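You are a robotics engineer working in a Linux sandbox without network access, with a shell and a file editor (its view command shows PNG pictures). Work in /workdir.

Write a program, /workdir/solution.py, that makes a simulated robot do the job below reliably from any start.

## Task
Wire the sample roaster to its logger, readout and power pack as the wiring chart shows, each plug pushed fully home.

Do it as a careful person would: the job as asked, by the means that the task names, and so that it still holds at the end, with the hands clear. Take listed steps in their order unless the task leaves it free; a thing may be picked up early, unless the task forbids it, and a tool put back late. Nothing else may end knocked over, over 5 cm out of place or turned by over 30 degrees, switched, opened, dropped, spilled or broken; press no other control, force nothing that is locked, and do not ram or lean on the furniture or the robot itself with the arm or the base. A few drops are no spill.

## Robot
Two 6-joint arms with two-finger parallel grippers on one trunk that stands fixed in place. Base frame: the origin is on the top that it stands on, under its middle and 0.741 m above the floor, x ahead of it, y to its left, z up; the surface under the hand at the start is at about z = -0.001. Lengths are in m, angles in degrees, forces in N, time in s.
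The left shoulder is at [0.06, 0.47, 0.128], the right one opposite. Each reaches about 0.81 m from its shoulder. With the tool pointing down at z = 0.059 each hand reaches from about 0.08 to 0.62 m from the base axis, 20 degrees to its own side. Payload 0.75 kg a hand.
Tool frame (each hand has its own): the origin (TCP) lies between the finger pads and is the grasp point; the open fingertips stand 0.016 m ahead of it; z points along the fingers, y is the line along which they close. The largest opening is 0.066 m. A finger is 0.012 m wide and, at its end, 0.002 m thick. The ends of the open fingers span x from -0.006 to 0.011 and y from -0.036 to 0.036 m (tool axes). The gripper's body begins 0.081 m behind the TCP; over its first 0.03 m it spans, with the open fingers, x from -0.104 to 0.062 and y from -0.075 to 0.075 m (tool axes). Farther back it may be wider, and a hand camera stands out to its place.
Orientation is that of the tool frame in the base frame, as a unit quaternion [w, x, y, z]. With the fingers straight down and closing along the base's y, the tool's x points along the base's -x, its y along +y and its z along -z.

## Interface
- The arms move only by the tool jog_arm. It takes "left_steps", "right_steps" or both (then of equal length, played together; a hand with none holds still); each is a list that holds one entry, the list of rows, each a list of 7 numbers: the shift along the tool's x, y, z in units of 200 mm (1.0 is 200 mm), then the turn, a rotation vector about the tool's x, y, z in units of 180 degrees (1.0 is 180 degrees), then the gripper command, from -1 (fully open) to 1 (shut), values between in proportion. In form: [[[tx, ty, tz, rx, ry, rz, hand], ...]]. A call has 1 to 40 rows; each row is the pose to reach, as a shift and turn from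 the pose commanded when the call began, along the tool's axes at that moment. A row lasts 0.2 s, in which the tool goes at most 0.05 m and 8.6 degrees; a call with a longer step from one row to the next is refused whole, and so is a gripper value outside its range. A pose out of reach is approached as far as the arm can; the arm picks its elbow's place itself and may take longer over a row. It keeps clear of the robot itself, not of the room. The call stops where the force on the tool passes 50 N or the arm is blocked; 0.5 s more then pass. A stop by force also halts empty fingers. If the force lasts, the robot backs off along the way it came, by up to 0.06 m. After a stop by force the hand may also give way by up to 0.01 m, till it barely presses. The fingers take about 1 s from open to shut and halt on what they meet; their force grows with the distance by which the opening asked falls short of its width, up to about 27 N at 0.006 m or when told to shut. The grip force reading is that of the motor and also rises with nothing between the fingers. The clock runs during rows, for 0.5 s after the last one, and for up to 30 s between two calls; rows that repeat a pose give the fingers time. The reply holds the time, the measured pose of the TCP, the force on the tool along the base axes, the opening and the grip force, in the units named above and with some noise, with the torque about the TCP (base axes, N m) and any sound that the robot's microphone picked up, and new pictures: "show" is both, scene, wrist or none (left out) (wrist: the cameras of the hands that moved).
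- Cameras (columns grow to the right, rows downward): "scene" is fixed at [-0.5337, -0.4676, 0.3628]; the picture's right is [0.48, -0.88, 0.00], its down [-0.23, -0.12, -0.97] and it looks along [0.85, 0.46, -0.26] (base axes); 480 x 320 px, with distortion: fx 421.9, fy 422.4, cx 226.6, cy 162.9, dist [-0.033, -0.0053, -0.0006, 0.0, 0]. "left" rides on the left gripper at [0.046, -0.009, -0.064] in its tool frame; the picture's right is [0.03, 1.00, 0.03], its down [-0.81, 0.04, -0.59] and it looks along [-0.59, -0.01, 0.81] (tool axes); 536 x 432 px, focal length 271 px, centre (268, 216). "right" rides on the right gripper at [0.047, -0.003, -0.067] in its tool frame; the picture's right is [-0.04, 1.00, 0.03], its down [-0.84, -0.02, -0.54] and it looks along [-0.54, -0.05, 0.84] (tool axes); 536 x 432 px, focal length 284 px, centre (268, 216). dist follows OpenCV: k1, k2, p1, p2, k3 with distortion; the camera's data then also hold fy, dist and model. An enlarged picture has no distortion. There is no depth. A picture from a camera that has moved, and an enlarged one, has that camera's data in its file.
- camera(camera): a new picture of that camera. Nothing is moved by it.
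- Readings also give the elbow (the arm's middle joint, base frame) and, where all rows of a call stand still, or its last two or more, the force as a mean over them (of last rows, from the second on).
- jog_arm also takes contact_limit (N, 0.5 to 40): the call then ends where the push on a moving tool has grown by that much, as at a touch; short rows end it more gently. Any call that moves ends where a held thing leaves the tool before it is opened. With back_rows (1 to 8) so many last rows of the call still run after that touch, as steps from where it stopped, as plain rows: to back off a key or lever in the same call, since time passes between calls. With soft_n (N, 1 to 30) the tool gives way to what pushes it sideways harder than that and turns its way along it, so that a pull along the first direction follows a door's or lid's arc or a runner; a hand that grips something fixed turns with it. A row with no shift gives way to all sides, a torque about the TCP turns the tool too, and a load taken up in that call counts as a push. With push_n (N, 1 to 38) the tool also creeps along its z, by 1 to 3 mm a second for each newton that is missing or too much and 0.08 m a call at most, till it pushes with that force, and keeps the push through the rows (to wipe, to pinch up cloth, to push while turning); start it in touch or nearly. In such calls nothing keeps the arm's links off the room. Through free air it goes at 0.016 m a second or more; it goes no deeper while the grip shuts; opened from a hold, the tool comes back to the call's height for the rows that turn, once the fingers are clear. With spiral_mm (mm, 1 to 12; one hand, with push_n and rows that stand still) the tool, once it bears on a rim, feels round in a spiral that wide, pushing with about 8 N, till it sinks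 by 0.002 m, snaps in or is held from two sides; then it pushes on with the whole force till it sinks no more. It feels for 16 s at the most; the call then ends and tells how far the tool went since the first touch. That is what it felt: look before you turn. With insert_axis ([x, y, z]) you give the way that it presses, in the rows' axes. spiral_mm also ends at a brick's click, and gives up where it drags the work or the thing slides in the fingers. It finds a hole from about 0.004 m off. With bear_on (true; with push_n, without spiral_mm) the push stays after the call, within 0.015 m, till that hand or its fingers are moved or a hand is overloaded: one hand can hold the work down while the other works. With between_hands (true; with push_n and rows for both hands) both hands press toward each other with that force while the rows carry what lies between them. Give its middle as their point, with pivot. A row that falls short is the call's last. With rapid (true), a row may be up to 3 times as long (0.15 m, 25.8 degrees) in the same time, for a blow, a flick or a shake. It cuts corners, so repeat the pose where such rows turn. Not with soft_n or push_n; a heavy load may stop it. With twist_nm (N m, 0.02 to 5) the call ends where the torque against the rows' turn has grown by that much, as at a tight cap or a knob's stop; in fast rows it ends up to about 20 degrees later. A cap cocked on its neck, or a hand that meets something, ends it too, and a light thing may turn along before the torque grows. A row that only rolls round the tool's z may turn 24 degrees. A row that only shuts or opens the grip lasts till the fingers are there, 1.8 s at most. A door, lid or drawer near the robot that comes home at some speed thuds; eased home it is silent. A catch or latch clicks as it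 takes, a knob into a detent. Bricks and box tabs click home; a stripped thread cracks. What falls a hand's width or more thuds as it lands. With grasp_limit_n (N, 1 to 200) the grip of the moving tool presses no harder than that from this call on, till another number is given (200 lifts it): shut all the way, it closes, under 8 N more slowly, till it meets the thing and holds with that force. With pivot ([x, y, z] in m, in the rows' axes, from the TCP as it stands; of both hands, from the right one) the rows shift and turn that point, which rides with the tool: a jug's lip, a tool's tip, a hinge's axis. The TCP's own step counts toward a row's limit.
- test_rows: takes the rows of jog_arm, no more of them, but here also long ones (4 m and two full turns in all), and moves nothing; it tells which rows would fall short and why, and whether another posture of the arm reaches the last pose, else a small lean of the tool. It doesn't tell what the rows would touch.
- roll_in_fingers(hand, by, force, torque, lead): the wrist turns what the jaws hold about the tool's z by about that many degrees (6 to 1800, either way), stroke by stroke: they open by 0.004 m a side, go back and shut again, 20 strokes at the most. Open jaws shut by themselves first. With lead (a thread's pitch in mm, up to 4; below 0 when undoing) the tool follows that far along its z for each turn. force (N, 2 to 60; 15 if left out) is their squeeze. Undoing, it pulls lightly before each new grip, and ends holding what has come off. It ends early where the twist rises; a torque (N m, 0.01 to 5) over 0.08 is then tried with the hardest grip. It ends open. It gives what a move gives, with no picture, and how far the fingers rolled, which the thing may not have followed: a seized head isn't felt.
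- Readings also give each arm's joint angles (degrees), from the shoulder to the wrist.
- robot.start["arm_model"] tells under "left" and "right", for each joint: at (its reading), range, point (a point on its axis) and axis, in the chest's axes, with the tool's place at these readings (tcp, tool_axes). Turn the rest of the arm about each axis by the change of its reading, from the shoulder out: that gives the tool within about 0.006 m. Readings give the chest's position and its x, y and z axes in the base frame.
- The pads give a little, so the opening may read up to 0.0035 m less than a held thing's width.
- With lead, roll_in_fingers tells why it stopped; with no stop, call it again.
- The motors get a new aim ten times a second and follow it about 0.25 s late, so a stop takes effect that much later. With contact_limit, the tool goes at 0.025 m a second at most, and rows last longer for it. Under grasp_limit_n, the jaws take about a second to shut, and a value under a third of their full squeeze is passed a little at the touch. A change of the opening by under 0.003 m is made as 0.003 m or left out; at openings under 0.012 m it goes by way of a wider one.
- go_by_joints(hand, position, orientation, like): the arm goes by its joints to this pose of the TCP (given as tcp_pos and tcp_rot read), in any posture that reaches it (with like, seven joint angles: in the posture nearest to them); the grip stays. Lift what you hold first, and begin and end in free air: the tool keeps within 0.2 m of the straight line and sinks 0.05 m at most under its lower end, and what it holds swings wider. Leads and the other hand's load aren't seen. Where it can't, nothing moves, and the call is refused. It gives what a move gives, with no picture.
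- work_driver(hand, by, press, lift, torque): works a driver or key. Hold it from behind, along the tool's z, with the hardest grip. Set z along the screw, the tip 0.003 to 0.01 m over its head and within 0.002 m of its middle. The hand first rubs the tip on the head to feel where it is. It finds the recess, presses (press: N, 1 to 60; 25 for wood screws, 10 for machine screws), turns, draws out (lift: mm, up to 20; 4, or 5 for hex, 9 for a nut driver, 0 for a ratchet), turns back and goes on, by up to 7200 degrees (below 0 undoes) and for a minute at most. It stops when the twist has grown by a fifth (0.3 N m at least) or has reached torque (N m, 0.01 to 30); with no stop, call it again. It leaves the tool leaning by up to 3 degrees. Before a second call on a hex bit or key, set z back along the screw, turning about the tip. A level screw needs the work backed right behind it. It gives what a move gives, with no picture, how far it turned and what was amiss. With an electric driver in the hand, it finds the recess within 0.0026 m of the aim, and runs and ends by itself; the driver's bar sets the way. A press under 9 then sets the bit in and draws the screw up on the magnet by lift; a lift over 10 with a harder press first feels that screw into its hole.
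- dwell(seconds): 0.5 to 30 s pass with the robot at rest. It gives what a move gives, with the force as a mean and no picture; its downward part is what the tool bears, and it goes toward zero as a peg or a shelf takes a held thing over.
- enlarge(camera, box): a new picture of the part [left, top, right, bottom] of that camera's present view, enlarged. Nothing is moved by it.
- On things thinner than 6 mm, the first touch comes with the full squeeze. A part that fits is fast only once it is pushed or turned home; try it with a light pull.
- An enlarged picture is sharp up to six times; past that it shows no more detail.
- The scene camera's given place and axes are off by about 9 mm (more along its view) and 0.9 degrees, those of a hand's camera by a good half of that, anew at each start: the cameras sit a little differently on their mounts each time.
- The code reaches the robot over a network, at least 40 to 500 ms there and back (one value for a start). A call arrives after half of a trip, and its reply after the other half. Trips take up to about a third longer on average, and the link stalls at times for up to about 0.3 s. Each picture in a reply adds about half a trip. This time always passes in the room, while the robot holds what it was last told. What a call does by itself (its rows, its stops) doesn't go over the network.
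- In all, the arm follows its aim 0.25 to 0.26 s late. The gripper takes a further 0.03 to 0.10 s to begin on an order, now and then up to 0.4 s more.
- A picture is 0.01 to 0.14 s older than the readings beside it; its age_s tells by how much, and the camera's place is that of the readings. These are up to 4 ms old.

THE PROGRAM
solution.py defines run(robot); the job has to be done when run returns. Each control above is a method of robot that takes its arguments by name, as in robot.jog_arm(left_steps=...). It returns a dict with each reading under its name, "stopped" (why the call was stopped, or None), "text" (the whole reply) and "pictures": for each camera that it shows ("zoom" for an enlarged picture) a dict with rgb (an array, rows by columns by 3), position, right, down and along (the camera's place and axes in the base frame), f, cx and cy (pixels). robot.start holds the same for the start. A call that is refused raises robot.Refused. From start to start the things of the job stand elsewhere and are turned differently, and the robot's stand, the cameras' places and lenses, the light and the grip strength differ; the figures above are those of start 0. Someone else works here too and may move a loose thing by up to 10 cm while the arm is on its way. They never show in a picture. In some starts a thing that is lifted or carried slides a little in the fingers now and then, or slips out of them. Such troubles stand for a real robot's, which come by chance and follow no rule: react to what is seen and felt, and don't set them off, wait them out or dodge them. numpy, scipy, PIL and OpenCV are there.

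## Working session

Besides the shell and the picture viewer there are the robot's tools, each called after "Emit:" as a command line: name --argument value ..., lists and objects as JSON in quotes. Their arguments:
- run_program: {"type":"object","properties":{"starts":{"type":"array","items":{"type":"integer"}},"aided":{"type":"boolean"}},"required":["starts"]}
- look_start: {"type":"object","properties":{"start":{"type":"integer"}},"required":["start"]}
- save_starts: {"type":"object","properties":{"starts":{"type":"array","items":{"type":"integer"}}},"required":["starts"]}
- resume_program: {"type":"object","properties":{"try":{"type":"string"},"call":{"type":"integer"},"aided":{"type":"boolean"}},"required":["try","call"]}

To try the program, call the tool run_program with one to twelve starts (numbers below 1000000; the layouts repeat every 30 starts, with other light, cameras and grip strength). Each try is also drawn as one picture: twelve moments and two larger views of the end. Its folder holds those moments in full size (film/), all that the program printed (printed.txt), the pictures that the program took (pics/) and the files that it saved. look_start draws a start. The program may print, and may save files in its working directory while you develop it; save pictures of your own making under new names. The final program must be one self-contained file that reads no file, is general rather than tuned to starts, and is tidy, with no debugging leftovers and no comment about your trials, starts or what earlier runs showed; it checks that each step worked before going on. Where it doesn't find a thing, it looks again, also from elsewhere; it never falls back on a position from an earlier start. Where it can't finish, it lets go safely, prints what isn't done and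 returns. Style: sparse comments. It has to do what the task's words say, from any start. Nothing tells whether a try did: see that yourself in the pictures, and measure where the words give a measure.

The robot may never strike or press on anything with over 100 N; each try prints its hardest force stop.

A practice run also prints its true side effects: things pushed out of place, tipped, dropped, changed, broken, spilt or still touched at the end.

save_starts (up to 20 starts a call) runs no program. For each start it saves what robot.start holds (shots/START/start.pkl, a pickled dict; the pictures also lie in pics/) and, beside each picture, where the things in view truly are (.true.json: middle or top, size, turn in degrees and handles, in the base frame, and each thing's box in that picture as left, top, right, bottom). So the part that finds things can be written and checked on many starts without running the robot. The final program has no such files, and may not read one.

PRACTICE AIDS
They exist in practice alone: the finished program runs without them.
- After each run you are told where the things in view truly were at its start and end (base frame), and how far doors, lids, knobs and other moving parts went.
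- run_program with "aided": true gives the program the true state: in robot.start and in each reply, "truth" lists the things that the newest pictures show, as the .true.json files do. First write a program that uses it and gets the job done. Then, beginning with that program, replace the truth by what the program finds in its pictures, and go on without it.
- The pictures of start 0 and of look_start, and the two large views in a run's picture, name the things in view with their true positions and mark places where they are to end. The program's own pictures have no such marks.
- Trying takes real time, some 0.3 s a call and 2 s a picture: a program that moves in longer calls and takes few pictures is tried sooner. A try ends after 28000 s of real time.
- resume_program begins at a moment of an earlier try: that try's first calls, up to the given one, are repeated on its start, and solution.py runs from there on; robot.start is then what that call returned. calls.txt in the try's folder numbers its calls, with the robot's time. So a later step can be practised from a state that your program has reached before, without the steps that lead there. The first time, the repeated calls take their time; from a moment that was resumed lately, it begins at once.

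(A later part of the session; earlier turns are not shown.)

```bash
cd /workdir && cat dev/p0_dev.py dev/p1_core.py
```

```text
import pickle, time, numpy as np
np.set_printoptions(precision=4, suppress=True, linewidth=200)
_T0 = time.time()
LOGFILE = 'log.txt'
def log(*a):
    if LOGFILE is None: print(*a); return
    with open(LOGFILE, 'a') as f: print('[%4.0f]' % (time.time() - _T0), *a, file=f)
def pack(v):
    return dict(arm=v.arm.name, width=v.width, png=cv2.imencode('.png', v.rgb)[1], f=v.f, centre=v.centre, q=v.q, truth=getattr(v, 'truth', None))
def unpack(d, arms):
    v = View.__new__(View); v.arm = [a for a in arms if a.name == d['arm']][0]
    v.width, v.f, v.centre, v.q = d['width'], d['f'], d['centre'], d['q']; v.rgb = cv2.imdecode(d['png'], 1); v.truth = d.get('truth'); v.update(); return v
def keep(tag, views=(), **data):
    if LOGFILE is None: return
    with open('data.pkl', 'ab') as f: pickle.dump((tag, [pack(v) for v in views], data), f)
"""Wires the sample roaster to its logger, readout and power pack as the wiring chart shows."""
import itertools

import cv2
import numpy as np
from scipy import ndimage
from scipy.optimize import linear_sum_assignment
from scipy.spatial.transform import Rotation

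UP = np.array([0.0, 0.0, 1.0])
WIDE = 0.066
JOINTS = [0, 1, 3, 4, 5, 6]
# How far each joint trails its command because of friction.
DEAD_BAND = np.radians([0.23, 0.66, 0.3, 0.1, 0.1, 0.12])
# Each joint's stiffness in N m a radian.
STIFFNESS = np.array([66.0, 265.0, 227.0, 70.0, 45.0, 12.0])
# Two convex pieces of a shut finger, in the tool's frame.
FINGER = [np.array([[-2, 0, 16.5], [8, 0, 16.5], [8, 1.5, 16.5], [-29, 4.5, -43], [-28, 6, -55], [23, 4.5, -43],
                    [20, 23, -28], [20, 27, -43], [-28, 27, -55]]) / 1000,
          np.array([[20, 4, -30], [28, 4.5, -40], [28, 5, -48], [20, 23, -30], [28, 26, -40], [28, 27, -48],
                    [0, 5, -55], [0, 27, -55]]) / 1000]
FINGERTIP = np.array([0.003, 0.0, 0.0165])


class Trouble(Exception):
    """A step did not work out."""


# ---------------------------------------------------------------- geometry

def unit(v):
    v = np.asarray(v, float)
    return v / np.maximum(np.linalg.norm(v, axis=-1, keepdims=True), 1e-12)


def norm(v):
    return np.linalg.norm(v, axis=-1)


def turn(vector):
    return cv2.Rodrigues(np.array(vector, float))[0]


def turn_vector(matrix):
    return Rotation.from_matrix(matrix).as_rotvec()


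def pose(axes=np.eye(3), place=(0, 0, 0)):
    result = np.eye(4)
    result[:3, :3], result[:3, 3] = axes, place
    return result


def inverse(frame):
    return pose(frame[:3, :3].T, -frame[:3, :3].T @ frame[:3, 3])


def apply(frame, points):
    return np.asarray(points, float) @ frame[:3, :3].T + frame[:3, 3]


def shifted(frame, by):
    return pose(frame[:3, :3], frame[:3, 3] + by)


def heading(direction):
    return np.degrees(np.arctan2(direction[1], direction[0]))


def level_pose(place, yaw):
    return pose(turn(UP * np.radians(yaw)), place)


def tool_pose(place, yaw, lean, spin=0.0):
    """The camera faces along yaw; the fingers lean that way from straight down."""
    axes = turn(UP * np.radians(yaw)) @ turn([0, np.radians(180 - lean), 0])
    return pose(axes @ turn(UP * np.radians(spin)), place)


def meet(origins, rays):
    """The point nearest to all the rays."""
    across = np.eye(3) - rays[:, :, None] * rays[:, None, :]
    return np.linalg.solve(across.sum(0) + 1e-9 * np.eye(3), np.einsum('nij,nj->i', across, origins))


def sample(image, pixels):
    """Bilinear values at an array (rows, columns, 2) of pixel places."""
    grid = np.clip(pixels - 0.5, -1e4, 1e4).astype(np.float32)
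    return cv2.remap(image, grid, None, cv2.INTER_LINEAR, borderMode=cv2.BORDER_CONSTANT)


def disc(radius):
    size = 2 * int(round(radius)) + 1
    return cv2.getStructuringElement(cv2.MORPH_ELLIPSE, (size, size))


# ---------------------------------------------------------------- arms and cameras

def camera_pose(picture):
    axes = np.array([picture['right'], picture['down'], picture['along']]).T
    return pose(Rotation.from_matrix(axes).as_matrix(), picture['position'])


class Arm:
    """One arm. Joint values are as the motors read them; poses are the true ones."""

    def __init__(self, robot, name):
        self.robot, self.name = robot, name
        self.side = 1 if name == 'left' else -1
        start = robot.start
        model = start['arm_model'][name]
        chest = np.array(start['chest position'])
        self.axes = unit(np.array(model['axis'])[JOINTS])
        self.points = np.array(model['point'])[JOINTS] + chest
        self.limits = np.radians(model['range'])[JOINTS]
        tool_axes = Rotation.from_matrix(np.array(model['tool_axes']).T).as_matrix()
        self.rest = pose(tool_axes, model['tcp'] + chest)
        self.q = np.radians(model['at'])[JOINTS]
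        self.given_mount = inverse(self.rest) @ camera_pose(start['pictures'][name])
        self.rest, self.axes, self.points = self.chain(-self.q)
        self.offset = np.zeros(6)
        self.mount = self.given_mount.copy()
        self.lead = np.zeros(6)
        self.opening = self.width = WIDE
        self.size = start['pictures'][name]['rgb'].shape[1::-1]
        self.focal = start['pictures'][name]['f']

    def chain(self, q):
        """The tool's pose, and each joint's axis and a point on it."""
        axes, points, rotation, shift = [], [], np.eye(3), np.zeros(3)
        for axis, point, angle in zip(self.axes, self.points, q):
            axes.append(rotation @ axis)
            points.append(rotation @ point + shift)
            rotation = rotation @ turn(axis * angle)
            shift = points[-1] - rotation @ point
        return pose(rotation, shift) @ self.rest, np.array(axes), np.array(points)

    def tool(self, q=None):
        return self.chain((self.q if q is None else q) + self.offset)[0]

    def jacobian(self, q, place=None):
        tool, axes, points = self.chain(q)
        return np.c_[np.cross(axes, (tool[:3, 3] if place is None else place) - points), axes].T

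    def polish(self, q, target):
        for _ in range(2):
            tool = self.chain(q)[0]
            error = np.r_[target[:3, 3] - tool[:3, 3], turn_vector(target[:3, :3] @ tool[:3, :3].T)]
            jacobian = self.jacobian(q)
            q = q + np.linalg.solve(jacobian.T @ jacobian + 1e-6 * np.eye(6), jacobian.T @ error)
        return q

    def solve(self, target, reserve=0):
        """Joint values for a tool pose, elbow up and so many degrees short of awkward postures, or None."""
        def angle(a, b, axis):
            return np.arctan2(np.cross(a, b) @ axis, a @ b - (a @ axis) * (b @ axis))

        shoulder, elbow, wrist = self.points[[1, 2, 4]]
        reach = apply(target @ inverse(self.rest), wrist) - shoulder
        upper, lower = elbow - shoulder, wrist - elbow
        bend = (reach @ reach - upper @ upper - lower @ lower) / (2 * norm(upper) * norm(lower))
        if not 7 + 2 * reserve < np.degrees(np.arccos(np.clip(bend, -1, 1))) < 152 - reserve:
            return None
        q = np.zeros(6)
        q[0] = angle(np.cross(self.axes[1], UP), reach, self.axes[0])
        q[2] = np.arccos(bend) - angle(upper, lower, self.axes[2])
        q[1] = angle(upper + turn(self.axes[2] * q[2]) @ lower, turn(-self.axes[0] * q[0]) @ reach, self.axes[1])
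        rest = self.rest[:3, :3]
        twist = rest @ self.chain(q)[0][:3, :3].T @ target[:3, :3] @ rest.T
        roll, pitch, spin = self.axes[3:]
        q[4] = np.arccos(np.clip(spin @ twist @ spin, -1, 1))
        if q[4] < np.radians(9 + reserve):
            return None
        q[3] = angle(turn(pitch * q[4]) @ spin, twist @ spin, roll)
        q[5] = angle(pitch, turn(-pitch * q[4]) @ turn(-roll * q[3]) @ twist @ pitch, spin)
        q = self.polish(q, target) - self.offset
        margin = np.radians(1 + reserve) + np.abs(self.offset)
        return q if np.all((q > self.limits[:, 0] + margin) & (q < self.limits[:, 1] - margin)) else None

    def posture(self, target):
        q = self.solve(target)
        if q is None:
            raise Trouble(f'the {self.name} arm cannot reach a pose')
        return q

    def route(self, start, goal, count):
        """Joint values that take the TCP along a line that bows round the arm's base; the wrist turns evenly."""
        first, last = (self.tool(q)[:3, 3] - self.points[0] for q in (start, goal))
        result = []
        for part in np.arange(1, count + 1) / count:
            q, place = start + part * (goal - start), first + part * (last - first)
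            radius = min(np.interp(part, [0, 1], [norm(first[:2]), norm(last[:2])]), 0.3)
            place[:2] *= max(radius / norm(place[:2]), 1)
            for _ in range(4):
                jacobian = self.jacobian(q + self.offset)[:3, :3]
                error = self.points[0] + place - self.tool(q)[:3, 3]
                q[:3] += np.linalg.solve(jacobian.T @ jacobian + 0.004 * np.eye(3), jacobian.T @ error)
                q[2] = max(q[2], min(start[2], goal[2]) - 0.05)
            result.append(q)
        return result

    def plan(self, targets, step):
        path = [self.q]
        for target in targets:
            goal = self.posture(target)
            way = norm(target[:3, 3] - self.tool(path[-1])[:3, 3])
            count = int(np.ceil(max(way / step, np.abs(goal - path[-1]).max() / np.radians(9), 1)))
            while True:
                leg = self.route(path[-1], goal, count)
                tools = [self.tool(q) for q in [path[-1]] + leg]
                swing = max(norm(turn_vector(a[:3, :3].T @ b[:3, :3])) for a, b in zip(tools, tools[1:]))
                if swing < np.radians(6.5):
                    break
                count = int(count * swing / np.radians(6.3)) + 1
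            path += leg
        return path[1:]

    def commands(self, path):
        """The path with each joint led by its dead band in the way that it goes."""
        lead, mark, result = self.lead.copy(), self.q.copy(), []
        for q in path:
            going = np.abs(q - mark) > np.radians(0.04)
            way = np.sign(q - mark)
            lead = np.where(going, way * np.maximum(DEAD_BAND, lead * way), lead)
            mark = np.where(going, q, mark)
            result.append(q + lead)
        return result

    def note(self, reply):
        w, x, y, z = reply[self.name + '_tcp_rot']
        read = pose(Rotation.from_quat([x, y, z, w]).as_matrix(), reply[self.name + '_tcp_pos'])
        self.q = self.polish(np.radians(reply[self.name + '_joint angles'])[JOINTS], read)
        self.width = reply[self.name + '_grip_width']

    def send(self, commands, **options):
        """Plays joint commands as rows; self.lead keeps what the last one is ahead of the arm."""
        aim, grip = self.q + self.lead, float(np.clip(1 - 2 * self.opening / WIDE, -1, 1))
        for first in range(0, len(commands), 25):
            base, rows = inverse(self.chain(aim)[0]), []
            for aim in commands[first:first + 25]:
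                step = base @ self.chain(aim)[0]
                rows.append(np.r_[step[:3, 3] / 0.2, turn_vector(step[:3, :3]) / np.pi, grip].tolist())
            reply = self.robot.jog_arm(**{self.name + '_steps': [rows]}, **options)
            self.note(reply)
            if reply['stopped'] or 'out of reach' in reply['text']:
                self.lead = np.zeros(6)
                return reply
        self.lead = aim - self.q
        return reply

    def go(self, *targets, step=0.035):
        before, path = self.q, self.plan(targets, step)
        commands = self.commands(path)
        stopped = self.send(commands + commands[-1:])['stopped']
        if stopped or norm(self.tool()[:3, 3] - targets[-1][:3, 3]) > 0.025:
            raise Trouble(f'the {self.name} arm did not get where it was sent')
        # A joint that has moved trails by its dead band; the rest of the lead is sag.
        trust = 0.7 * np.clip(np.abs(self.q - before) / np.radians(2), 0, 1)
        self.lead += trust * (np.sign(commands[-1] - path[-1]) * DEAD_BAND - self.lead)
        self.lead = np.clip(self.lead, -DEAD_BAND - 0.008, DEAD_BAND + 0.008)

    def run_up(self, target, way, trust=0.0):
        """Comes to target along way, each joint from one side, so that the joints trail alike every time.

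        trust: the part of the miss that the next run makes up for.
        """
        goal = self.posture(target)
        back = self.posture(shifted(target, -way)) - goal
        lead = -np.sign(back) * DEAD_BAND
        extra = np.sign(back) * np.maximum(3.5 * DEAD_BAND - np.abs(back), 0)
        shares = ((1, 1), (1, 1), (0.75, 0.4), (0.5, 0), (0.25, 0), (0, 0), (0, 0))
        commands = [goal + lead + a * back + b * extra for a, b in shares]
        if self.send([(self.q + self.lead + commands[0]) / 2] + commands)['stopped']:
            raise Trouble(f'the {self.name} hand has met something')
        self.lead += trust * (lead - self.lead)

    def press(self, force, point, by):
        """Leans on the soft joints so that a point of the tool pushes with this force. True if a plug snaps in."""
        jacobian = self.jacobian(self.q + self.offset, apply(self.tool(), point))
        way = np.linalg.solve(jacobian, np.r_[unit(force), 0, 0, 0])
        rest, strain = self.q + way * by, jacobian[:3].T @ force / STIFFNESS
        strain += DEAD_BAND * np.clip(way / 0.5, -1, 1)
        tools = self.tool(), self.tool(rest + strain)
        count = 2 + int(max(norm((tools[1] - tools[0])[:3, 3]) / 0.04, np.abs(strain).sum() / np.radians(8)))
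        ramp = list(np.arange(1, count + 1) / count)
        reply = self.send([self.q + part * (rest + strain - self.q) for part in ramp + [1]]
                          + [rest + (1 - part) * strain for part in ramp])
        return 'snap' in reply['text'] + self.send([self.q])['text']

    def set_fingers(self, opening, rows=3):
        self.opening = opening
        self.send([self.q + self.lead] * rows)

    def look(self, around=None, span=0.0):
        """A picture from this hand; enlarged to so many metres round a place if that is given."""
        if around is not None:
            seen = apply(inverse(self.tool() @ self.mount), around)
            size = np.array(self.size, float)
            part = max(span * self.focal / max(seen[2], 0.01) / size[1], 1 / 6)
            if part < 0.9:
                half = size * part / 2
                middle = np.clip(size / 2 + self.focal * seen[:2] / seen[2], half, size - half)
                box = [int(round(v)) for v in (*(middle - half), *(middle + half))]
                return View(self, self.robot.enlarge(camera=self.name, box=box)['pictures']['zoom'])
        return View(self, self.robot.camera(camera=self.name)['pictures'][self.name])


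class View:
    """A picture from a hand's camera, with the arm's posture at the time."""

    def __init__(self, arm, picture):
        self.arm, self.width = arm, arm.width
        self.rgb = np.ascontiguousarray(picture['rgb'], dtype=np.uint8)
        self.f, self.centre = picture['f'], np.array([picture['cx'], picture['cy']], float)
        if np.any(picture.get('dist', 0)):
            lens = np.array([[self.f, 0, picture['cx']], [0, picture.get('fy', self.f), picture['cy']], [0, 0, 1]])
            plain = lens.copy()
            plain[1, 1] = self.f
            self.rgb = cv2.undistort(self.rgb, lens, np.array(picture['dist'], float), None, plain)
        self.q = arm.polish(arm.q, camera_pose(picture) @ inverse(arm.given_mount))
        self.update()

    def update(self):
        self.tool = self.arm.tool(self.q)
        self.pose = self.tool @ self.arm.mount
        self.place = self.pose[:3, 3]

    def project(self, points):
        seen = (np.asarray(points) - self.place) @ self.pose[:3, :3]
        return self.centre + self.f * seen[..., :2] / np.maximum(seen[..., 2:], 1e-4)

    def rays(self, pixels):
        flat = (np.asarray(pixels, float) - self.centre) / self.f
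        return unit(np.concatenate([flat, np.ones_like(flat[..., :1])], -1)) @ self.pose[:3, :3].T

    def onto(self, pixels, point, normal):
        rays = self.rays(pixels)
        return self.place + rays * ((point - self.place) @ normal / (rays @ normal))[..., None]

    def clear(self, margin=0.002):
        """Mask of the pixels that the hand's own fingers leave free."""
        mask = np.ones(self.rgb.shape[:2], np.uint8)
        for side, part in itertools.product((1, -1), FINGER):
            corners = (part + [0, self.width / 2, 0]) * [1, side, 1]
            pixels = np.clip(self.project(apply(self.tool, corners)), -2e4, 2e4)
            cv2.fillConvexPoly(mask, cv2.convexHull(pixels.astype(np.int32)), 0)
        return (cv2.distanceTransform(mask, cv2.DIST_L2, 3) > margin * self.f / 0.09).astype(np.uint8)
```

```bash
cd /workdir && cat dev/p2_calib.py dev/p3_panel.py
```

```text
# ---------------------------------------------------------------- self-calibration

def features(view):
    sift = cv2.SIFT_create(1200, contrastThreshold=0.025, enable_precise_upscale=True)
    keys, codes = sift.detectAndCompute(cv2.cvtColor(view.rgb, cv2.COLOR_RGB2GRAY), view.clear(0.004))
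    if codes is None:
        return np.zeros((0, 2)), np.zeros((0, 128), np.float32)
    flat = (np.array([key.pt for key in keys]) + 0.5 - view.centre) / view.f
    return flat, np.sqrt(codes / np.maximum(codes.sum(1, keepdims=True), 1))


def feature_tracks(views):
    """Lists of (view number, place in its picture), one for each point seen three times or more."""
    found, links = [features(view) for view in views], []
    for i, j in itertools.combinations(range(len(views)), 2):
        if min(len(found[i][0]), len(found[j][0])) < 15:
            continue
        apart = np.sqrt(np.maximum(2 - 2 * found[i][1] @ found[j][1].T, 0))
        best, two = apart.argmin(1), np.partition(apart, 1, axis=1)
        a = np.flatnonzero((two[:, 0] < 0.72 * two[:, 1]) & (apart.argmin(0)[best] == np.arange(len(best))))
        b = best[a]
        ray_a, ray_b = (views[k].rays(views[k].centre + views[k].f * found[k][0][n]) for k, n in ((i, a), (j, b)))
        base = views[j].place - views[i].place
        plausible = np.abs(np.cross(ray_a, ray_b) @ base) < 0.15 * norm(base) + 0.01
        a, b = a[plausible], b[plausible]
        if len(a) < 12:
            continue
        agree = cv2.findEssentialMat(found[i][0][a], found[j][0][b], np.eye(3), cv2.RANSAC, 0.999, 0.0025)[1]
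        if agree is not None and agree.sum() >= 12:
            links += [(apart[m, n], (i, m), (j, n)) for m, n, good in zip(a, b, agree.ravel()) if good]
    groups = {}
    for _, a, b in sorted(links):
        first, second = groups.setdefault(a, dict([a])), groups.setdefault(b, dict([b]))
        if not first.keys() & second.keys():
            first.update(second)
            groups.update((member, first) for member in second.items())
    tracks = {id(group): group for group in groups.values() if len(group) >= 3}
    return [[(i, found[i][0][n]) for i, n in group.items()] for group in tracks.values()]


def calibrate(arms, views):
    """Bundle adjustment of the joints' offsets and the cameras' mounts. Returns the points that fit well."""
    tracks = feature_tracks(views)
    if len(tracks) < 40:
        raise Trouble('too little is in view to calibrate the hands')
    of_view = np.array([i for track in tracks for i, _ in track])
    of_point = np.array([k for k, track in enumerate(tracks) for _ in track])
    flat = np.array([place for track in tracks for _, place in track])
    count, size = len(tracks), 24 + 6 * len(views)

    def per_point(values):
        total = np.zeros((count,) + values.shape[1:])
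        np.add.at(total, of_point, values)
        return total

    poses = np.array([view.pose for view in views])[of_view]
    rays = unit(np.einsum('nij,nj->ni', poses[:, :3, :3], np.c_[flat, np.ones(len(flat))]))
    across = np.eye(3) - 0.995 * rays[:, :, None] * rays[:, None, :]
    pulls = across @ (poses[:, :3, 3] + 0.35 * rays)[:, :, None]
    points = np.linalg.solve(per_point(across), per_point(pulls))[:, :, 0]
    spread = np.r_[np.tile([0.02] * 3 + [0.05] * 3 + [0.005] * 3 + [0.007] * 3, 2),
                   np.tile([0.00012] * 3 + [0.0003] * 3, len(views))]
    values = np.zeros(size)
    for k, arm in enumerate(arms):
        values[12 * k:12 * k + 12] = np.r_[arm.offset, (arm.mount - arm.given_mount)[:3, 3],
                                           turn_vector(arm.mount[:3, :3] @ arm.given_mount[:3, :3].T)]
    for step in range(26):
        motion, poses = np.zeros((len(views), 6, size)), []
        for i, view in enumerate(views):
            first, own = 12 * arms.index(view.arm), slice(24 + 6 * i, 30 + 6 * i)
            motion[i, :, first:first + 6] = view.arm.jacobian(view.q + view.arm.offset, view.place)
            motion[i, :, first + 6:first + 12] = np.kron(np.eye(2), view.tool[:3, :3])
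            motion[i, :, own] = np.eye(6)
            poses.append(pose(turn(values[own][3:]) @ view.pose[:3, :3], view.place + values[own][:3]))
        poses, motion = np.array(poses)[of_view], motion.reshape(-1, size)
        arrow = points[of_point] - poses[:, :3, 3]
        seen = np.einsum('nji,nj->ni', poses[:, :3, :3], arrow)
        depth = np.maximum(seen[:, 2:], 0.03)
        miss = (seen[:, :2] / depth - flat) * 300
        weight = 1 / (0.4 * np.sqrt(1 + (norm(miss) / max(0.5, 25 * 0.72 ** step)) ** 2))
        lens = np.concatenate([np.tile(np.eye(2), (len(flat), 1, 1)), -(seen[:, :2] / depth)[:, :, None]], 2)
        by_point = lens @ poses[:, :3, :3].transpose(0, 2, 1) * (300 * weight / depth[:, 0])[:, None, None]
        by_view = np.concatenate([-by_point, np.cross(by_point, arrow[:, None])], 2)
        pull = (miss * weight[:, None])[:, :, None]
        view_normal, view_pull = np.zeros((len(views), 6, len(views), 6)), np.zeros((len(views), 6))
        for i in range(len(views)):
            rows = by_view[of_view == i].reshape(-1, 6)
            view_normal[i, :, i], view_pull[i] = rows.T @ rows, rows.T @ pull[of_view == i].ravel()
        coupling = np.zeros((count, len(views), 6, 3))
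        coupling[of_point, of_view] = by_view.transpose(0, 2, 1) @ by_point
        coupling = coupling.reshape(count, -1, 3)
        looseness = np.linalg.inv(per_point(by_point.transpose(0, 2, 1) @ by_point) + np.eye(3) * 1e4 * 0.7 ** step)
        point_pull = per_point(by_point.transpose(0, 2, 1) @ pull)
        carried = coupling @ looseness
        normal = view_normal.reshape(len(motion), -1) - np.tensordot(carried, coupling, ((0, 2), (0, 2)))
        # A view that was taken off its read pose lets go of it.
        stray = np.r_[np.zeros(24), np.repeat(((values / spread)[24:].reshape(-1, 6) ** 2).sum(1), 6)]
        prior = 1 / spread ** 2 / (1 + stray / 20 * (step > 15))
        change = -np.linalg.solve(motion.T @ normal @ motion + np.diag(prior),
                                  motion.T @ (view_pull.ravel() - (carried @ point_pull).sum(0)[:, 0]) + prior * values)
        values += change
        points -= (looseness @ (point_pull + ((motion @ change) @ coupling)[:, :, None]))[:, :, 0]
        for arm, own in zip(arms, values[:24].reshape(2, 12)):
            arm.offset = own[:6].copy()
            arm.mount = pose(turn(own[9:]) @ arm.given_mount[:3, :3], arm.given_mount[:3, 3] + own[6:9])
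        for view in views:
            view.update()
    if np.median(norm(miss)) > 0.8:
        raise Trouble('the pictures do not agree with each other')
    sure = (per_point((norm(miss) < 0.8) * 1.0) >= 3) & (np.trace(looseness, axis1=1, axis2=2) < 0.004 ** 2)
    log('calibrate', len(views), count, np.median(norm(miss)), (norm(miss) < 0.8).mean(), sure.sum(), 'stray', np.sqrt(stray[24::6]).round(1))
    for own in values[:24].reshape(2, 12): log('  ', np.degrees(own[:6]).round(2), (own[6:9] * 1000).round(1), np.degrees(own[9:]).round(2))
    return points[sure]


def best_plane(points, tolerance, upright=False):
    """A frame in the plane that holds most points (x away from the robot, y to the left), and those points."""
    if len(points) < 15:
        raise Trouble('the chart or the instruments are not in view')
    keep = [1, 1, 0] if upright else [1, 1, 1]
    a, b, c = points[np.random.default_rng(0).integers(len(points), size=(3, 400))]
    normals = unit(np.cross(b - a, UP if upright else c - a))
    near = (np.abs(normals @ points.T - (normals * a).sum(1)[:, None]) < tolerance) & (np.abs(normals[:, :1]) > 0.5)
    inside = near[near.sum(1).argmax()]
    if inside.sum() < 12:
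        raise Trouble('the chart or the instruments are not in view')
    for _ in range(3):
        middle = points[inside].mean(0)
        offsets = (points[inside] - middle) * keep
        normal = np.linalg.eigh(offsets.T @ offsets + np.diag(1e3 * (1 - np.array(keep))))[1][:, 0]
        inside = np.abs((points - middle) @ normal) < tolerance
    normal = normal * np.sign(normal[0])
    left = unit(np.cross(UP, normal))
    return pose(np.c_[normal, left, np.cross(normal, left)], middle * keep), points[inside]


def chart_and_fronts(points):
    chart = best_plane(points[points[:, 2] > 0.09], 0.003)
    ahead = apply(inverse(chart[0]), points)[:, 0] < -0.03
    return chart, best_plane(points[ahead & (points[:, 2] < 0.06)], 0.0025, upright=True)


def watch_pose(arm, target, yaw, dip, distance, drop=0.0):
    """A tool pose whose camera sees target from that way, drop degrees below the picture's middle."""
    along = arm.mount[:3, 2]
    tool = tool_pose((0, 0, 0), yaw, 90 - dip + drop - np.degrees(np.arctan2(-along[0], along[2])))
    ray = turn(UP * np.radians(yaw)) @ [np.cos(np.radians(dip)), 0, -np.sin(np.radians(dip))]
    return shifted(tool, target - distance * ray - apply(tool, arm.mount[:3, 3]))


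# ---------------------------------------------------------------- sockets and chart

COLOURS = ('red', 'yellow', 'green', 'blue', 'white')
# Width and height of the dark mouth of each kind of socket.
MOUTHS = {'jack': (0.0048, 0.0048), 'barrel': (0.0068, 0.0068), 'usb': (0.0135, 0.006)}


def plane_grid(frame, left, right, top, bottom, step):
    y, z = np.meshgrid(np.arange(left, right, -step), np.arange(top, bottom, -step))
    return apply(frame, np.dstack([np.zeros_like(y), y, z]))


def mosaic(views, grid):
    """The plane of a grid as the nearest and squarest views show it, and where any of them does."""
    normal = unit(np.cross(grid[0, 1] - grid[0, 0], grid[1, 0] - grid[0, 0]))
    total, weights = np.zeros(grid.shape), np.zeros(grid.shape[:2])
    for view in views:
        pixels, arrow = view.project(grid), grid - view.place
        free = cv2.erode(view.clear(0.003), disc(2), borderValue=0)
        weight = sample(free, pixels) * (np.abs(arrow @ normal) / norm(arrow) ** 2) ** 8
        total += sample(view.rgb, pixels) * weight[..., None]
        weights += weight
    return (total / np.maximum(weights, 1e-30)[..., None]).astype(np.float32), weights > 0


def colour_classes(rgb):
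    """Index into COLOURS for white-balanced colours."""
    hue, saturation, _ = cv2.split(cv2.cvtColor(np.float32(rgb), cv2.COLOR_RGB2HSV))
    return np.where(saturation < 0.3, 4, np.digitize(hue, [22, 75, 180, 290]) % 4)


def word_image(ink, low, high):
    """The letters between low and high pixels tall, cut out and brought to one size."""
    marks = (ink > np.mean(np.percentile(ink, [30, 97]))).astype(np.uint8)
    boxes = [(x, y, x + w, y + h) for x, y, w, h, area in cv2.connectedComponentsWithStats(marks)[2][1:]
             if low < h < high and area > 0.2 * w * h and w > 0.12 * h and 0 < x and x + w < ink.shape[1]]
    if not boxes:
        return None
    boxes = np.array(boxes)
    top, bottom = np.median(boxes[:, [1, 3]], axis=0).astype(int)
    word = cv2.resize(ink[top:bottom, boxes[:, 0].min():boxes[:, 2].max()], (72, 24), interpolation=cv2.INTER_AREA)
    word = cv2.GaussianBlur(word, (0, 0), 1.2).ravel()
    return unit(word - word.mean())


def mouth_template(kind, step):
    y, z = np.meshgrid(*(np.arange(-n, n + 1) * step for n in (round(0.009 / step), round(0.0062 / step))))
    wide, high = np.array(MOUTHS[kind]) / 2
    outside = np.maximum(np.abs(y) - wide, np.abs(z) - high) if kind == 'usb' else np.hypot(y, z) - wide
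    return np.tanh(outside / 0.0005).astype(np.float32)


class Socket:
    """frame: the middle of the mouth, with x going in."""

    def __init__(self, frame, kind):
        self.frame, self.kind = frame, kind
        self.word = self.colour = None
        self.filled = self.snapped = self.home = False
        self.setbacks = 0

    @property
    def place(self):
        return self.frame[:3, 3]

    def sight(self, view, reach=0.005):
        """Where the mouth appears to lie in the socket's plane, or None if it is hidden."""
        step = 0.0002
        grid = plane_grid(self.frame, 0.009 + reach, -0.009 - reach, 0.0062 + reach, -0.0062 - reach, step)
        pixels, template = view.project(grid), mouth_template(self.kind, step)
        match = cv2.matchTemplate(sample(view.rgb, pixels).mean(2, dtype=np.float32), template, cv2.TM_CCOEFF_NORMED)
        free = cv2.matchTemplate(np.float32(sample(view.clear(0.0005), pixels)), np.ones_like(template), cv2.TM_CCORR)
        if match.max() < 0.8 or free.flat[match.argmax()] < 0.95 * template.size:
            return None
        row, column = np.array(ndimage.center_of_mass(np.maximum(match - match.max() + 0.05, 0))) + np.array(template.shape) // 2
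        return grid[0, 0] + row * (grid[1, 0] - grid[0, 0]) + column * (grid[0, 1] - grid[0, 0])


def find_sockets(views, fronts):
    step = 0.0005
    grid = plane_grid(fronts, 0.6, -0.6, 0.065, 0.0, step)
    grey = mosaic(views, grid)[0].mean(2)
    hits = []
    for kind in MOUTHS:
        template = mouth_template(kind, step)
        match = cv2.matchTemplate(grey, template, cv2.TM_CCOEFF_NORMED)
        for row, column in np.argwhere((match > 0.75) & (match == ndimage.maximum_filter(match, 21))):
            hits.append((match[row, column], kind, grid[row + len(template) // 2, column + template.shape[1] // 2]))
    sockets = []
    for _, kind, place in sorted(hits, key=lambda hit: -hit[0]):
        if any(norm(place - other.place) < 0.025 for other in sockets):
            continue
        socket = Socket(pose(fronts[:3, :3], place), kind)
        sights = [(view.place, socket.sight(view)) for view in views if norm(view.place - place) < 0.3]
        sights = np.array([sight for sight in sights if sight[1] is not None])
        if len(sights) >= 2:
            socket.frame[:3, 3] = meet(sights[:, 0], unit(sights[:, 1] - sights[:, 0]))
            label, seen = mosaic(views, plane_grid(socket.frame, 0.022, -0.022, 0.0255, 0.009, 0.0003))
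            label = label.mean(2)
            ground = np.median(np.r_[label[:, :4], label[:, -4:]])
            socket.word = word_image(label if label.mean() > ground else -label, 22, 54)
            if seen.mean() > 0.97 and socket.word is not None:
                sockets.append(socket)
    level = np.median([socket.place[2] for socket in sockets] or [0])
    return sorted((socket for socket in sockets if abs(socket.place[2] - level) < 0.005),
                  key=lambda socket: -socket.place @ fronts[:3, 1])


def read_chart(views, chart):
    """One (colour, left word, right word) for each line of the chart."""
    step = 0.0005
    grid = plane_grid(chart, 0.28, -0.28, 0.22, -0.18, step)
    sheet = np.zeros(grid.shape, np.float32)
    best = np.zeros(grid.shape[:2])
    for view in views:
        part, seen = mosaic([view], grid)
        paper = cv2.resize(cv2.morphologyEx(cv2.blur(part, (5, 5))[::4, ::4], cv2.MORPH_CLOSE, disc(9)), part.shape[1::-1])
        arrow = grid - view.place
        merit = cv2.erode(seen.astype(np.uint8), disc(5)) * np.abs(arrow @ chart[:3, 0]) / norm(arrow) ** 2
        sheet[merit > best] = (part / np.maximum(paper, 1))[merit > best]
        best = np.maximum(best, merit)
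    # A line is drawn as two blocks of the lead's colour with a bar between them.
    marked = ((sheet.min(2) < 0.82) & (best > 0)).astype(np.uint8)
    bars = cv2.morphologyEx(marked, cv2.MORPH_OPEN, np.ones((7, 61), np.uint8))
    bars |= cv2.morphologyEx(marked, cv2.MORPH_OPEN, np.ones((21, 21), np.uint8))
    _, labels, boxes, _ = cv2.connectedComponentsWithStats(bars)
    lines = []
    for number, (x, y, w, h, _) in enumerate(boxes):
        if 0.09 < w * step < 0.2 and 0.01 < h * step < 0.025 and x > 0.9 * w:
            colour = COLOURS[colour_classes(np.median(sheet[labels == number], axis=0)[None, None])[0, 0]]
            ink = 1 - sheet[max(y - h // 2, 0):y + h + h // 2].mean(2)
            words = [word_image(ink[:, a:b], 0.9 * h, 1.9 * h)
                     for a, b in ((x - int(0.85 * w), x - 8), (x + w + 8, x + int(1.85 * w)))]
            if all(word is not None for word in words):
                lines.append((colour, *words))
    read_chart.sheet = sheet, bars
    return lines


def assign(lines, sockets):
    """Gives each socket its lead's colour by matching the chart's words with the sockets' labels."""
    if sorted(line[0] for line in lines) != sorted(COLOURS):
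        raise Trouble('the wiring chart could not be read')
    if len(sockets) < 2 * len(lines):
        raise Trouble('not all of the sockets were found')
    likeness = np.array([[word @ socket.word for socket in sockets] for line in lines for word in line[1:]])
    words, chosen = linear_sum_assignment(-likeness)
    log('assign', likeness[words, chosen].round(2), chosen)
    ends = [sockets[k] for k in chosen]
    if likeness[words, chosen].min() < 0.6 or any(a.kind != b.kind for a, b in zip(ends[::2], ends[1::2])):
        raise Trouble('the chart and the labels do not match')
    for k, socket in enumerate(ends):
        socket.colour = lines[k // 2][0]
    assign.likeness = likeness
    return [socket for socket in sockets if socket in ends]
```

```bash
cd /workdir && cat dev/p4_plugs.py dev/p5_survey.py
```

```text
# ---------------------------------------------------------------- plugs and leads

# A plug's frame lies in the middle of its body, with x toward the tip.
BODY = np.array([0.01416, 0.008, 0.00616])
ROUNDING = 0.0016
PIN_LENGTH = {'jack': 0.013, 'barrel': 0.009, 'usb': 0.009}
CORNERS = np.array(list(itertools.product((-1, 1), repeat=3)), float)
RELIEF = np.array([[-0.014, 0.0035], [-0.024, 0.0025]])


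def outline(view, frame, scale):
    """Points on the plug's skeleton (its frame) that make up its silhouette, their radii and outward normals."""
    corners = CORNERS * (BODY - ROUNDING)
    pixels = view.project(apply(frame, corners * scale))
    hull = cv2.convexHull(pixels.astype(np.float32), returnPoints=False).ravel()
    per_metre = scale * view.f / ((frame[:3, 3] - view.place) @ view.pose[:3, 2])
    root, end = view.project(apply(frame, np.outer(RELIEF[:, 0], [scale, 0, 0])))
    back = unit(end - root)
    across = np.array([-back[1], back[0]])
    result = []
    for a, b in zip(hull, np.roll(hull, -1)):
        along = unit(pixels[b] - pixels[a])
        normal = np.array([along[1], -along[0]])
        normal *= np.sign(normal @ (pixels[a] - pixels.mean(0)))
        for part in np.linspace(0.02, 0.98, 2 + int(norm(pixels[b] - pixels[a]) / per_metre / 0.0009)):
            off = pixels[a] + part * (pixels[b] - pixels[a]) + normal * ROUNDING * per_metre - root
            if abs(off @ across) > 0.0043 * per_metre or off @ back < -0.002 * per_metre:
                result.append((*(corners[a] + part * (corners[b] - corners[a])), ROUNDING, *normal))
    for part, side in itertools.product(np.linspace(0.1, 0.95, 8), (1, -1)):
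        x, radius = RELIEF[0] + part * (RELIEF[1] - RELIEF[0])
        place = root + part * (end - root) + side * across * radius * per_metre
        if cv2.pointPolygonTest(pixels[hull].astype(np.float32), tuple(place), True) < -0.002 * per_metre:
            result.append((x, 0, 0, radius, *(side * across)))
    result = np.array(result)
    return result[:, :3], result[:, 3], result[:, 4:], per_metre


def outline_pixels(view, frame, scale, points, radii, normals):
    places = apply(frame, points * scale)
    return view.project(places) + normals * (radii * scale * view.f / ((places - view.place) @ view.pose[:3, 2]))[:, None]


def plug_likeness(view, frame, scale, free):
    """For each pixel, how much more its colour is found within the expected silhouette than round it."""
    *edge, per_metre = outline(view, frame, scale)
    body = np.zeros(free.shape, np.uint8)
    cv2.fillConvexPoly(body, cv2.convexHull(outline_pixels(view, frame, scale, *edge).astype(np.int32)), 1)
    depth = (cv2.distanceTransform(body, cv2.DIST_L2, 3) - cv2.distanceTransform(1 - body, cv2.DIST_L2, 3)) / per_metre
    red, green, blue = cv2.split(np.log(cv2.GaussianBlur(view.rgb, (0, 0), 0.7) + np.float32(12)))
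    bins = [np.clip(value, 0, 47).astype(int) for value in
            (24 + (red - green) * 13, 24 + (blue - green) * 10, (np.maximum(green, np.maximum(red, blue)) - 2.6) * 15)]
    inside, outside = np.zeros((2, 48, 48, 48))
    for counts, region in ((inside, (depth > 0.0008) & (free > 0)), (outside, (depth < -0.001) & (depth > -0.012))):
        np.add.at(counts, tuple(value[region] for value in bins), 1 / max(region.sum(), 1))
    inside, outside = ndimage.gaussian_filter(inside, (1, 1, 1.8)), ndimage.gaussian_filter(outside, 0.6)
    return (inside / (inside + outside + 2e-6))[tuple(bins)].astype(np.float32)


def find_edges(view, likeness, free, frame, scale, reach):
    """Where the silhouette truly runs, within reach of where the frame puts it."""
    points, radii, normals, per_metre = outline(view, frame, scale)
    pixels = outline_pixels(view, frame, scale, points, radii, normals)
    step = 0.0001
    across = np.arange(-reach - 0.0012, reach + 0.00125, step) * per_metre
    grid = pixels[:, None] + normals[:, None] * across[:, None]
    strips = [grid + normals[:, None, ::-1] * [1, -1] * shift * per_metre for shift in np.linspace(-4e-4, 4e-4, 5)]
    colour, like = (np.mean([sample(image, strip) for strip in strips], axis=0) for image in (view.rgb, likeness))
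    contrast = norm(ndimage.gaussian_filter1d(colour, max(1.2, 0.8 / per_metre / step), axis=1, order=1))
    like = ndimage.uniform_filter1d(like, 9, axis=1)
    fall = np.maximum(np.roll(like, 6, 1) - np.roll(like, -6, 1), 0)
    score = (contrast / (contrast.max(1, keepdims=True) + 0.5) * (fall + 0.1))[:, 12:-12]
    best, each = score.argmax(1), np.arange(len(points))
    peak = np.maximum(score - 0.7 * score.max(1, keepdims=True), 1e-9) * (np.abs(np.arange(score.shape[1]) - best[:, None]) < 4)
    found = pixels + normals * (peak @ across[12:-12] / peak.sum(1))[:, None]
    visible = sample(free, (pixels - normals * 0.0012 * per_metre)[None])[0] > 0
    return points[visible], radii[visible], normals[visible], found[visible], score[each, best][visible], per_metre


def fit_outline(views, frame, variant, scale, spread, reach):
    frees = [view.clear(0) for view in views]

    def model(values):
        change = values * spread
        return frame @ pose(turn(change[3:6]), change[:3]) @ variant, scale + change[6]

    def misses(values):
        trial = model(values)
        return np.concatenate([((outline_pixels(view, *trial, *edge[:3]) - edge[3]) * edge[2]).sum(1) / edge[5]
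                               for view, edge in zip(views, edges)])

    values = np.zeros(7)
    for count, part in enumerate((1, 1, 0.6, 0.4, 0.2, 0.1)):
        if count % 2 == 0:
            likes = [plug_likeness(view, *model(values), free) for view, free in zip(views, frees)]
        within = max(reach * part, 0.0008)
        edges = [find_edges(*each, *model(values), within) for each in zip(views, likes, frees)]
        strength = np.concatenate([edge[4] for edge in edges])
        if len(strength) < 15:
            return frame, scale, 0.0
        miss, change = misses(values), np.zeros(7)
        slope = np.array([(misses(values + 1e-3 * axis) - miss) / 1e-3 for axis in np.eye(7)]).T
        for tolerance in within * np.array([1, 0.6, 0.4, 0.3, 0.3, 0.3]):
            weight = np.minimum(strength, 0.5) / (1 + ((miss + slope @ change) / tolerance) ** 2) / (0.4 * within) ** 2
            change = -np.linalg.solve(slope.T * weight @ slope + np.eye(7), slope.T @ (weight * miss) + values)
        values = values + change
    return (*model(values), float(np.mean((np.abs(misses(values)) < 0.0004) & (strength > 0.12))))


def fit_plug(views, frame, scale, spread, variants, reach=0.005):
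    """Fits the plug's silhouette. Returns its frame, its scale and the share of the silhouette that fits.

    spread: how far shift, turn and scale may be off. variants: other shifts and turns to begin from.
    """
    best = frame, scale, -1
    for variant in [np.zeros(6), *variants]:
        fit = fit_outline(views, frame, pose(turn(variant[3:]), variant[:3]), scale, np.array(spread), reach)
        if fit[2] > best[2] + 0.06:
            best = fit
        if best[2] > 0.88:
            break
    return best


def either_way(**amounts):
    """Variants for fit_plug that differ from its frame in one respect each."""
    axes = dict(zip(('x', 'y', 'z', 'roll', 'pitch', 'yaw'), np.eye(6)))
    return [sign * amount * axes[name] for name, amount in amounts.items() for sign in (1, -1)]


class Top:
    """The bench as one view shows it, from above: a millimetre a cell, rows along x and columns along y."""

    def __init__(self, view, level, white, fronts):
        self.view, self.level = view, level
        self.corner = np.r_[np.round(view.place[:2] - 0.3, 3), level]
        self.places = self.corner + np.dstack([*np.mgrid[:600, :600], np.zeros((600, 600))]) / 1000
        pixels, arrow = view.project(self.places), self.places - view.place
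        free = cv2.erode(view.clear(), disc(2), borderValue=0)
        in_view = np.uint8((sample(free, pixels) > 0) & (-arrow[..., 2] > 0.55 * norm(arrow)))
        self.room = cv2.distanceTransform(np.pad(in_view, 1), cv2.DIST_L2, 3)[1:-1, 1:-1] / 1000
        self.seen = (in_view > 0) & (apply(inverse(fronts), self.places)[..., 0] < -0.002)
        rgb = sample(cv2.GaussianBlur(view.rgb, (0, 0), 0.6), pixels) * self.seen[..., None].astype(np.float32)
        fill = cv2.blur(rgb, (61, 61)) / (cv2.blur(np.float32(self.seen), (61, 61)) + 1e-4)[..., None]
        ground = cv2.medianBlur(np.where(self.seen[..., None], rgb, fill).astype(np.uint8), 55)
        red, green, blue = cv2.split(np.log((rgb + 15) / (ground + np.float32(15))))
        hue, saturation, value = cv2.split(cv2.cvtColor(np.float32(rgb / white), cv2.COLOR_RGB2HSV))
        self.leads = dict(zip(COLOURS, self.seen & (value > 35) & np.array([
            ((hue < 18) | (hue > 335)) & (saturation > 0.45) & (red - green > 0.28),
            (hue > 30) & (hue < 72) & (saturation > 0.45) & (green + 0.4 * np.maximum(green - blue - 0.3, 0) > 0.22),
            (hue > 85) & (hue < 175) & (saturation > 0.28) & (green - red > 0.3),
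            (hue > 195) & (hue < 260) & (saturation > 0.33) & (blue - red > 0.4),
            (saturation < 0.33) & (green > 0.22) & (blue > 0.33)])))

    def shows(self, places, margin):
        cells = np.clip(np.round((places - self.corner)[..., :2] * 1000).astype(int), 0, 599)
        return self.room[cells[..., 0], cells[..., 1]] > margin

    def plugs(self, colour):
        """Rough frames of the plugs of this colour, each with how well its shape agrees."""
        mask = self.leads[colour].astype(np.uint8)
        others = np.any([self.leads[other] for other in COLOURS if other != colour], axis=0).astype(np.uint8)
        mask |= cv2.morphologyEx(mask, cv2.MORPH_CLOSE, disc(4)) & cv2.dilate(others, disc(1))
        thick = cv2.morphologyEx(cv2.morphologyEx(mask, cv2.MORPH_CLOSE, disc(1)), cv2.MORPH_OPEN, disc(4))
        bulky = cv2.dilate(cv2.erode(mask, disc(12)), disc(16))
        signed = np.pad(np.float32(2.0 * mask - 1) * self.seen, 50)
        found = []
        for column, row in cv2.connectedComponentsWithStats(thick)[3][1:].astype(int):
            middle, trials = self.places[row, column], []
            for yaw in range(0, 360, 8):
                frame, shape = level_pose(middle, yaw), np.zeros((81, 81), np.uint8)
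                for part in (CORNERS * (BODY - 0.0005), CORNERS * [0.008, 0.0018, 0.001] - [0.021, 0, 0]):
                    cells = (self.view.onto(self.view.project(apply(frame, part)), middle, UP) - middle) * 1000 + 40
                    cv2.fillConvexPoly(shape, cv2.convexHull(np.round(cells[:, 1::-1]).astype(np.int32)), 1)
                template = np.float32(1.5 * shape - 0.5 * cv2.dilate(shape, disc(4)))
                match = cv2.matchTemplate(signed[row:row + 101, column:column + 101], template, cv2.TM_CCORR)
                shift = np.array(np.unravel_index(match.argmax(), match.shape)) - 10
                trials.append((match.max() / np.abs(template).sum(), yaw, *shift))
            score, yaw, x, y = max(trials)
            if score > 0.45 and not bulky[row, column]:
                found.append((score, level_pose(middle + [x / 1000, y / 1000, 0], yaw)))
        return found


def paper_colour(views, chart):
    """The colour that white has in these views."""
    sheet, seen = mosaic(views, plane_grid(chart, 0.1, -0.1, 0.07, -0.07, 0.002))
    colours = sheet[seen & (sheet.max(2) < 252)]
    if len(colours) < 100:
        return np.ones(3)
    colours = colours[colours.min(1) >= np.median(colours.min(1))]
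    return np.median(colours / colours.mean(1, keepdims=True), axis=0)


# ---------------------------------------------------------------- the workplace

# Tool poses (place, yaw, lean, spin) well above the bench that turn every joint, for the calibration.
FIRST_LOOKS = {
    'right': [(0.25, -0.20, 0.24, 0, 35, 0), (0.27, -0.05, 0.20, -20, 20, 0), (0.30, -0.05, 0.14, -25, 55, -30),
              (0.29, -0.20, 0.20, -15, 65, -80), (0.24, -0.20, 0.12, 15, 50, 0), (0.28, -0.29, 0.15, 25, 35, 20)],
    'left': [(0.26, 0.12, 0.24, -20, 35, 0), (0.25, 0.02, 0.22, -10, 20, 0), (0.30, 0.06, 0.15, -5, 60, 70),
             (0.22, 0.08, 0.12, -30, 55, 0), (0.28, 0.18, 0.13, -20, 45, 0), (0.29, 0.21, 0.20, -50, 40, -30)]}
BENCH_LOOKS = [(0.25, 0.08), (0.13, 0.1), (0.16, 0.28), (0.33, 0.24)]
SOCKET_HEIGHT = 0.0327
# Rail, bracket, camera and wrist, as boxes in the tool's frame.
HAND = np.array([[[-25, -75, -95], [25, 75, -72]], [[-104, -23, -135], [0, 23, -95]],
                 [[25, -24, -110], [64, 24, -58]], [[-35, -40, -230], [35, 40, -95]]]) / 1000


def wireframe(corners):
    return np.concatenate([np.linspace(a, b, 12) for a, b in itertools.combinations(corners, 2)])


class Workplace:
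    """The fixed things, and how the hands get about between them."""

    def __init__(self, arms, fronts, chart, sockets, white):
        self.arms, self.fronts, self.chart, self.sockets, self.white = arms, fronts, chart, sockets, white
        self.ahead, self.yaw = fronts[:3, 0], heading(fronts[:3, 0])
        self.row = apply(inverse(fronts), [socket.place for socket in sockets])
        self.level = np.median(self.row[:, 2]) - SOCKET_HEIGHT
        self.finger = np.concatenate([wireframe(part) for part in FINGER])
        self.body = np.concatenate([wireframe(box.mean(0) + CORNERS * (box[1] - box[0]) / 2) for box in HAND])
        self.busy = None

    def local(self, points):
        """Places as depth behind the instruments' fronts, distance to the left and height above the bench."""
        x, y, z = apply(inverse(self.fronts), points).T
        return np.array([x - np.interp(y, self.row[::-1, 1], self.row[::-1, 0]), y, z - self.level]).T

    def clearance(self, tool, opening):
        """How near the hand comes to instruments, chart, seated plugs, the mast and the arms' bases."""
        finger = self.finger + [0, opening / 2, 0]
        points = apply(tool, np.concatenate([finger, finger * [1, -1, 1], self.body]))
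        local, roaster = self.local(points), self.row[:3, 1].mean()
        boxes = [([0, self.row[-1, 1] - 0.042, -1], [1, self.row[0, 1] + 0.042, 0.066]),
                 ([0.036, roaster - 0.07, 0], [1, roaster + 0.07, 0.3])]
        boxes += [([-0.04, y - 0.009, 0.024], [0, y + 0.009, 0.039])
                  for socket, y in zip(self.sockets, self.row[:, 1]) if socket.filled]
        gaps = [norm(np.maximum(np.maximum(low - local, local - high), 0)).min() for low, high in boxes]
        for arm, (radius, top) in itertools.product(self.arms, ((0.106, 0.022), (0.075, 0.2))):
            gaps.append(np.maximum(norm((points - arm.points[0])[:, :2]) - radius, points[:, 2] - top).min())
        x, y, z = points.T
        gaps.append((np.hypot(x + 0.3 * np.maximum(z - 0.08, 0), y) - np.interp(z, [0.06, 0.12], [0.06, 0.035])).min())
        return min(*gaps, -apply(inverse(self.chart), points)[:, 0].max() - 0.01)

    def admits(self, arm, tool, opening, margin, reserve=4):
        return arm.solve(tool, reserve) is not None and self.clearance(tool, opening) > margin

    def raised(self, arm, tool, height, back):
        """The pose brought at least that high and that far from the fronts, and into reach."""
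        x, _, z = self.local(tool[:3, 3])
        tool = shifted(tool, max(height - z, 0) * UP - max(back + x, 0) * self.ahead)
        out = unit((tool[:3, 3] - arm.points[0]) * [1, 1, 0])
        for length, way in itertools.product(np.arange(0, 0.11, 0.01), (out, -out, unit(out + UP), UP)):
            if self.admits(arm, shifted(tool, length * way), arm.width, 0.012, 2):
                return shifted(tool, length * way)
        return tool

    def take_way(self, arm, ways, opening, step):
        """Goes along the first of the lists of poses that keeps clear of everything."""
        best, widest = None, 0.0
        ends = [arm.tool(), ways[0][-1]]
        for way in ways:
            if all(arm.solve(tool) is not None for tool in way):
                tools = [arm.tool(q) for q in arm.plan(way, 0.02)]
                gap = min([self.clearance(tool, opening) for tool in tools
                           if min(np.abs(tool - end).max() for end in ends) > 0.03] + [0.012])
                if gap > widest:
                    best, widest = way, gap
                if gap >= 0.012:
                    break
        if best is None:
            raise Trouble(f'the {arm.name} hand has no clear way')
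        arm.go(*best, step=step)

    def travel(self, arm, goal, opening):
        """Takes the empty hand to a pose, over the leads, once the other arm is out of the way."""
        if self.busy not in (None, arm):
            self.retire()
        self.busy, start = arm, arm.tool()
        ways = [[self.raised(arm, start, height, -1), self.raised(arm, start, height, back),
                 self.raised(arm, goal, height, back), self.raised(arm, goal, height, -1), goal]
                for height, back in ((0.1, -1), (0.1, 0.1), (0.14, 0.17))]
        widest, arm.opening = max(arm.opening, opening), opening
        self.take_way(arm, ways, widest, 0.035)

    def retire(self):
        if self.busy:
            self.travel(self.busy, parked(self.busy), WIDE)
            self.busy = None


def parked(arm):
    return tool_pose((0.24, arm.side * 0.42, 0.2), -arm.side * 15, -5)


def watch(arm, target, yaw, dip, distance, drops):
    """A list with the view of target from about that way, or an empty one if the arm cannot get there."""
    for aside, drop in itertools.product((0, -15, 15, -30, 30, -45), drops):
        tool = watch_pose(arm, target, yaw + aside * arm.side, dip, distance, drop)
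        if arm.solve(tool) is not None:
            arm.go(tool)
            return [arm.look()]
    return []


def survey(arms):
    """Calibrates the arms and reads chart and labels. Returns the workplace and views of the bench."""
    left, right = arms
    far, above, near, reading = [], [], [], []
    left.go(parked(left))
    for shift in (0.0, -0.03, 0.02):
        try:
            for arm in (right, left):
                for x, y, z, *angles in FIRST_LOOKS[arm.name]:
                    arm.go(tool_pose((x, y + arm.side * abs(shift), z), *angles))
                    far.append(arm.look())
                for x, y in BENCH_LOOKS:
                    arm.go(tool_pose((x, arm.side * (y + abs(shift)), 0.25), 0, -18))
                    above.append(arm.look())
                arm.go(parked(arm))
            (chart, on_chart), (fronts, _) = chart_and_fronts(calibrate(arms, far + above + reading))
            middle = np.mean(np.percentile(apply(inverse(fronts), on_chart)[:, 1], [1, 99])) + shift
            yaw, centre = heading(fronts[:3, 0]), apply(inverse(chart), apply(fronts, [0, middle, 0]))[1]
            for y in np.arange(0.22, 0.47, 0.06):
                near += watch(left, apply(fronts, [0, middle + y, 0.03]), yaw, 28, 0.17, (20, 0))
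            left.go(parked(left))
            for y in np.arange(0.2, -0.29, -0.06):
                near += watch(right, apply(fronts, [0, middle + y, 0.03]), yaw, 28, 0.17, (20, 0))
            for y in (-0.16, -0.08, 0.02, 0.12):
                target = apply(chart, [0, centre + y, (0.16 + shift - chart[2, 3]) / chart[2, 2]])
                reading += watch(right, target, yaw, 22, 0.3, (8, -8))
            right.go(parked(right))
            points = calibrate(arms, far + above + near + reading)
            keep('far', far); keep('above', above); keep('near', near); keep('reading', reading); keep('cal', cal=[(a.offset, a.mount) for a in arms], points=points)
            return interpret(arms, points, near, reading + far), above
        except Trouble as trouble:
            last = trouble
            log('survey', trouble)
            for arm in arms:
                arm.go(parked(arm))
    raise last


def interpret(arms, points, socket_views, chart_views):
    (chart, _), (fronts, _) = chart_and_fronts(points)
    sockets = assign(read_chart(chart_views, chart), find_sockets(socket_views, fronts))
    return Workplace(arms, fronts, chart, sockets, {arm: paper_colour([view for view in chart_views if view.arm is arm], chart) for arm in arms})
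```

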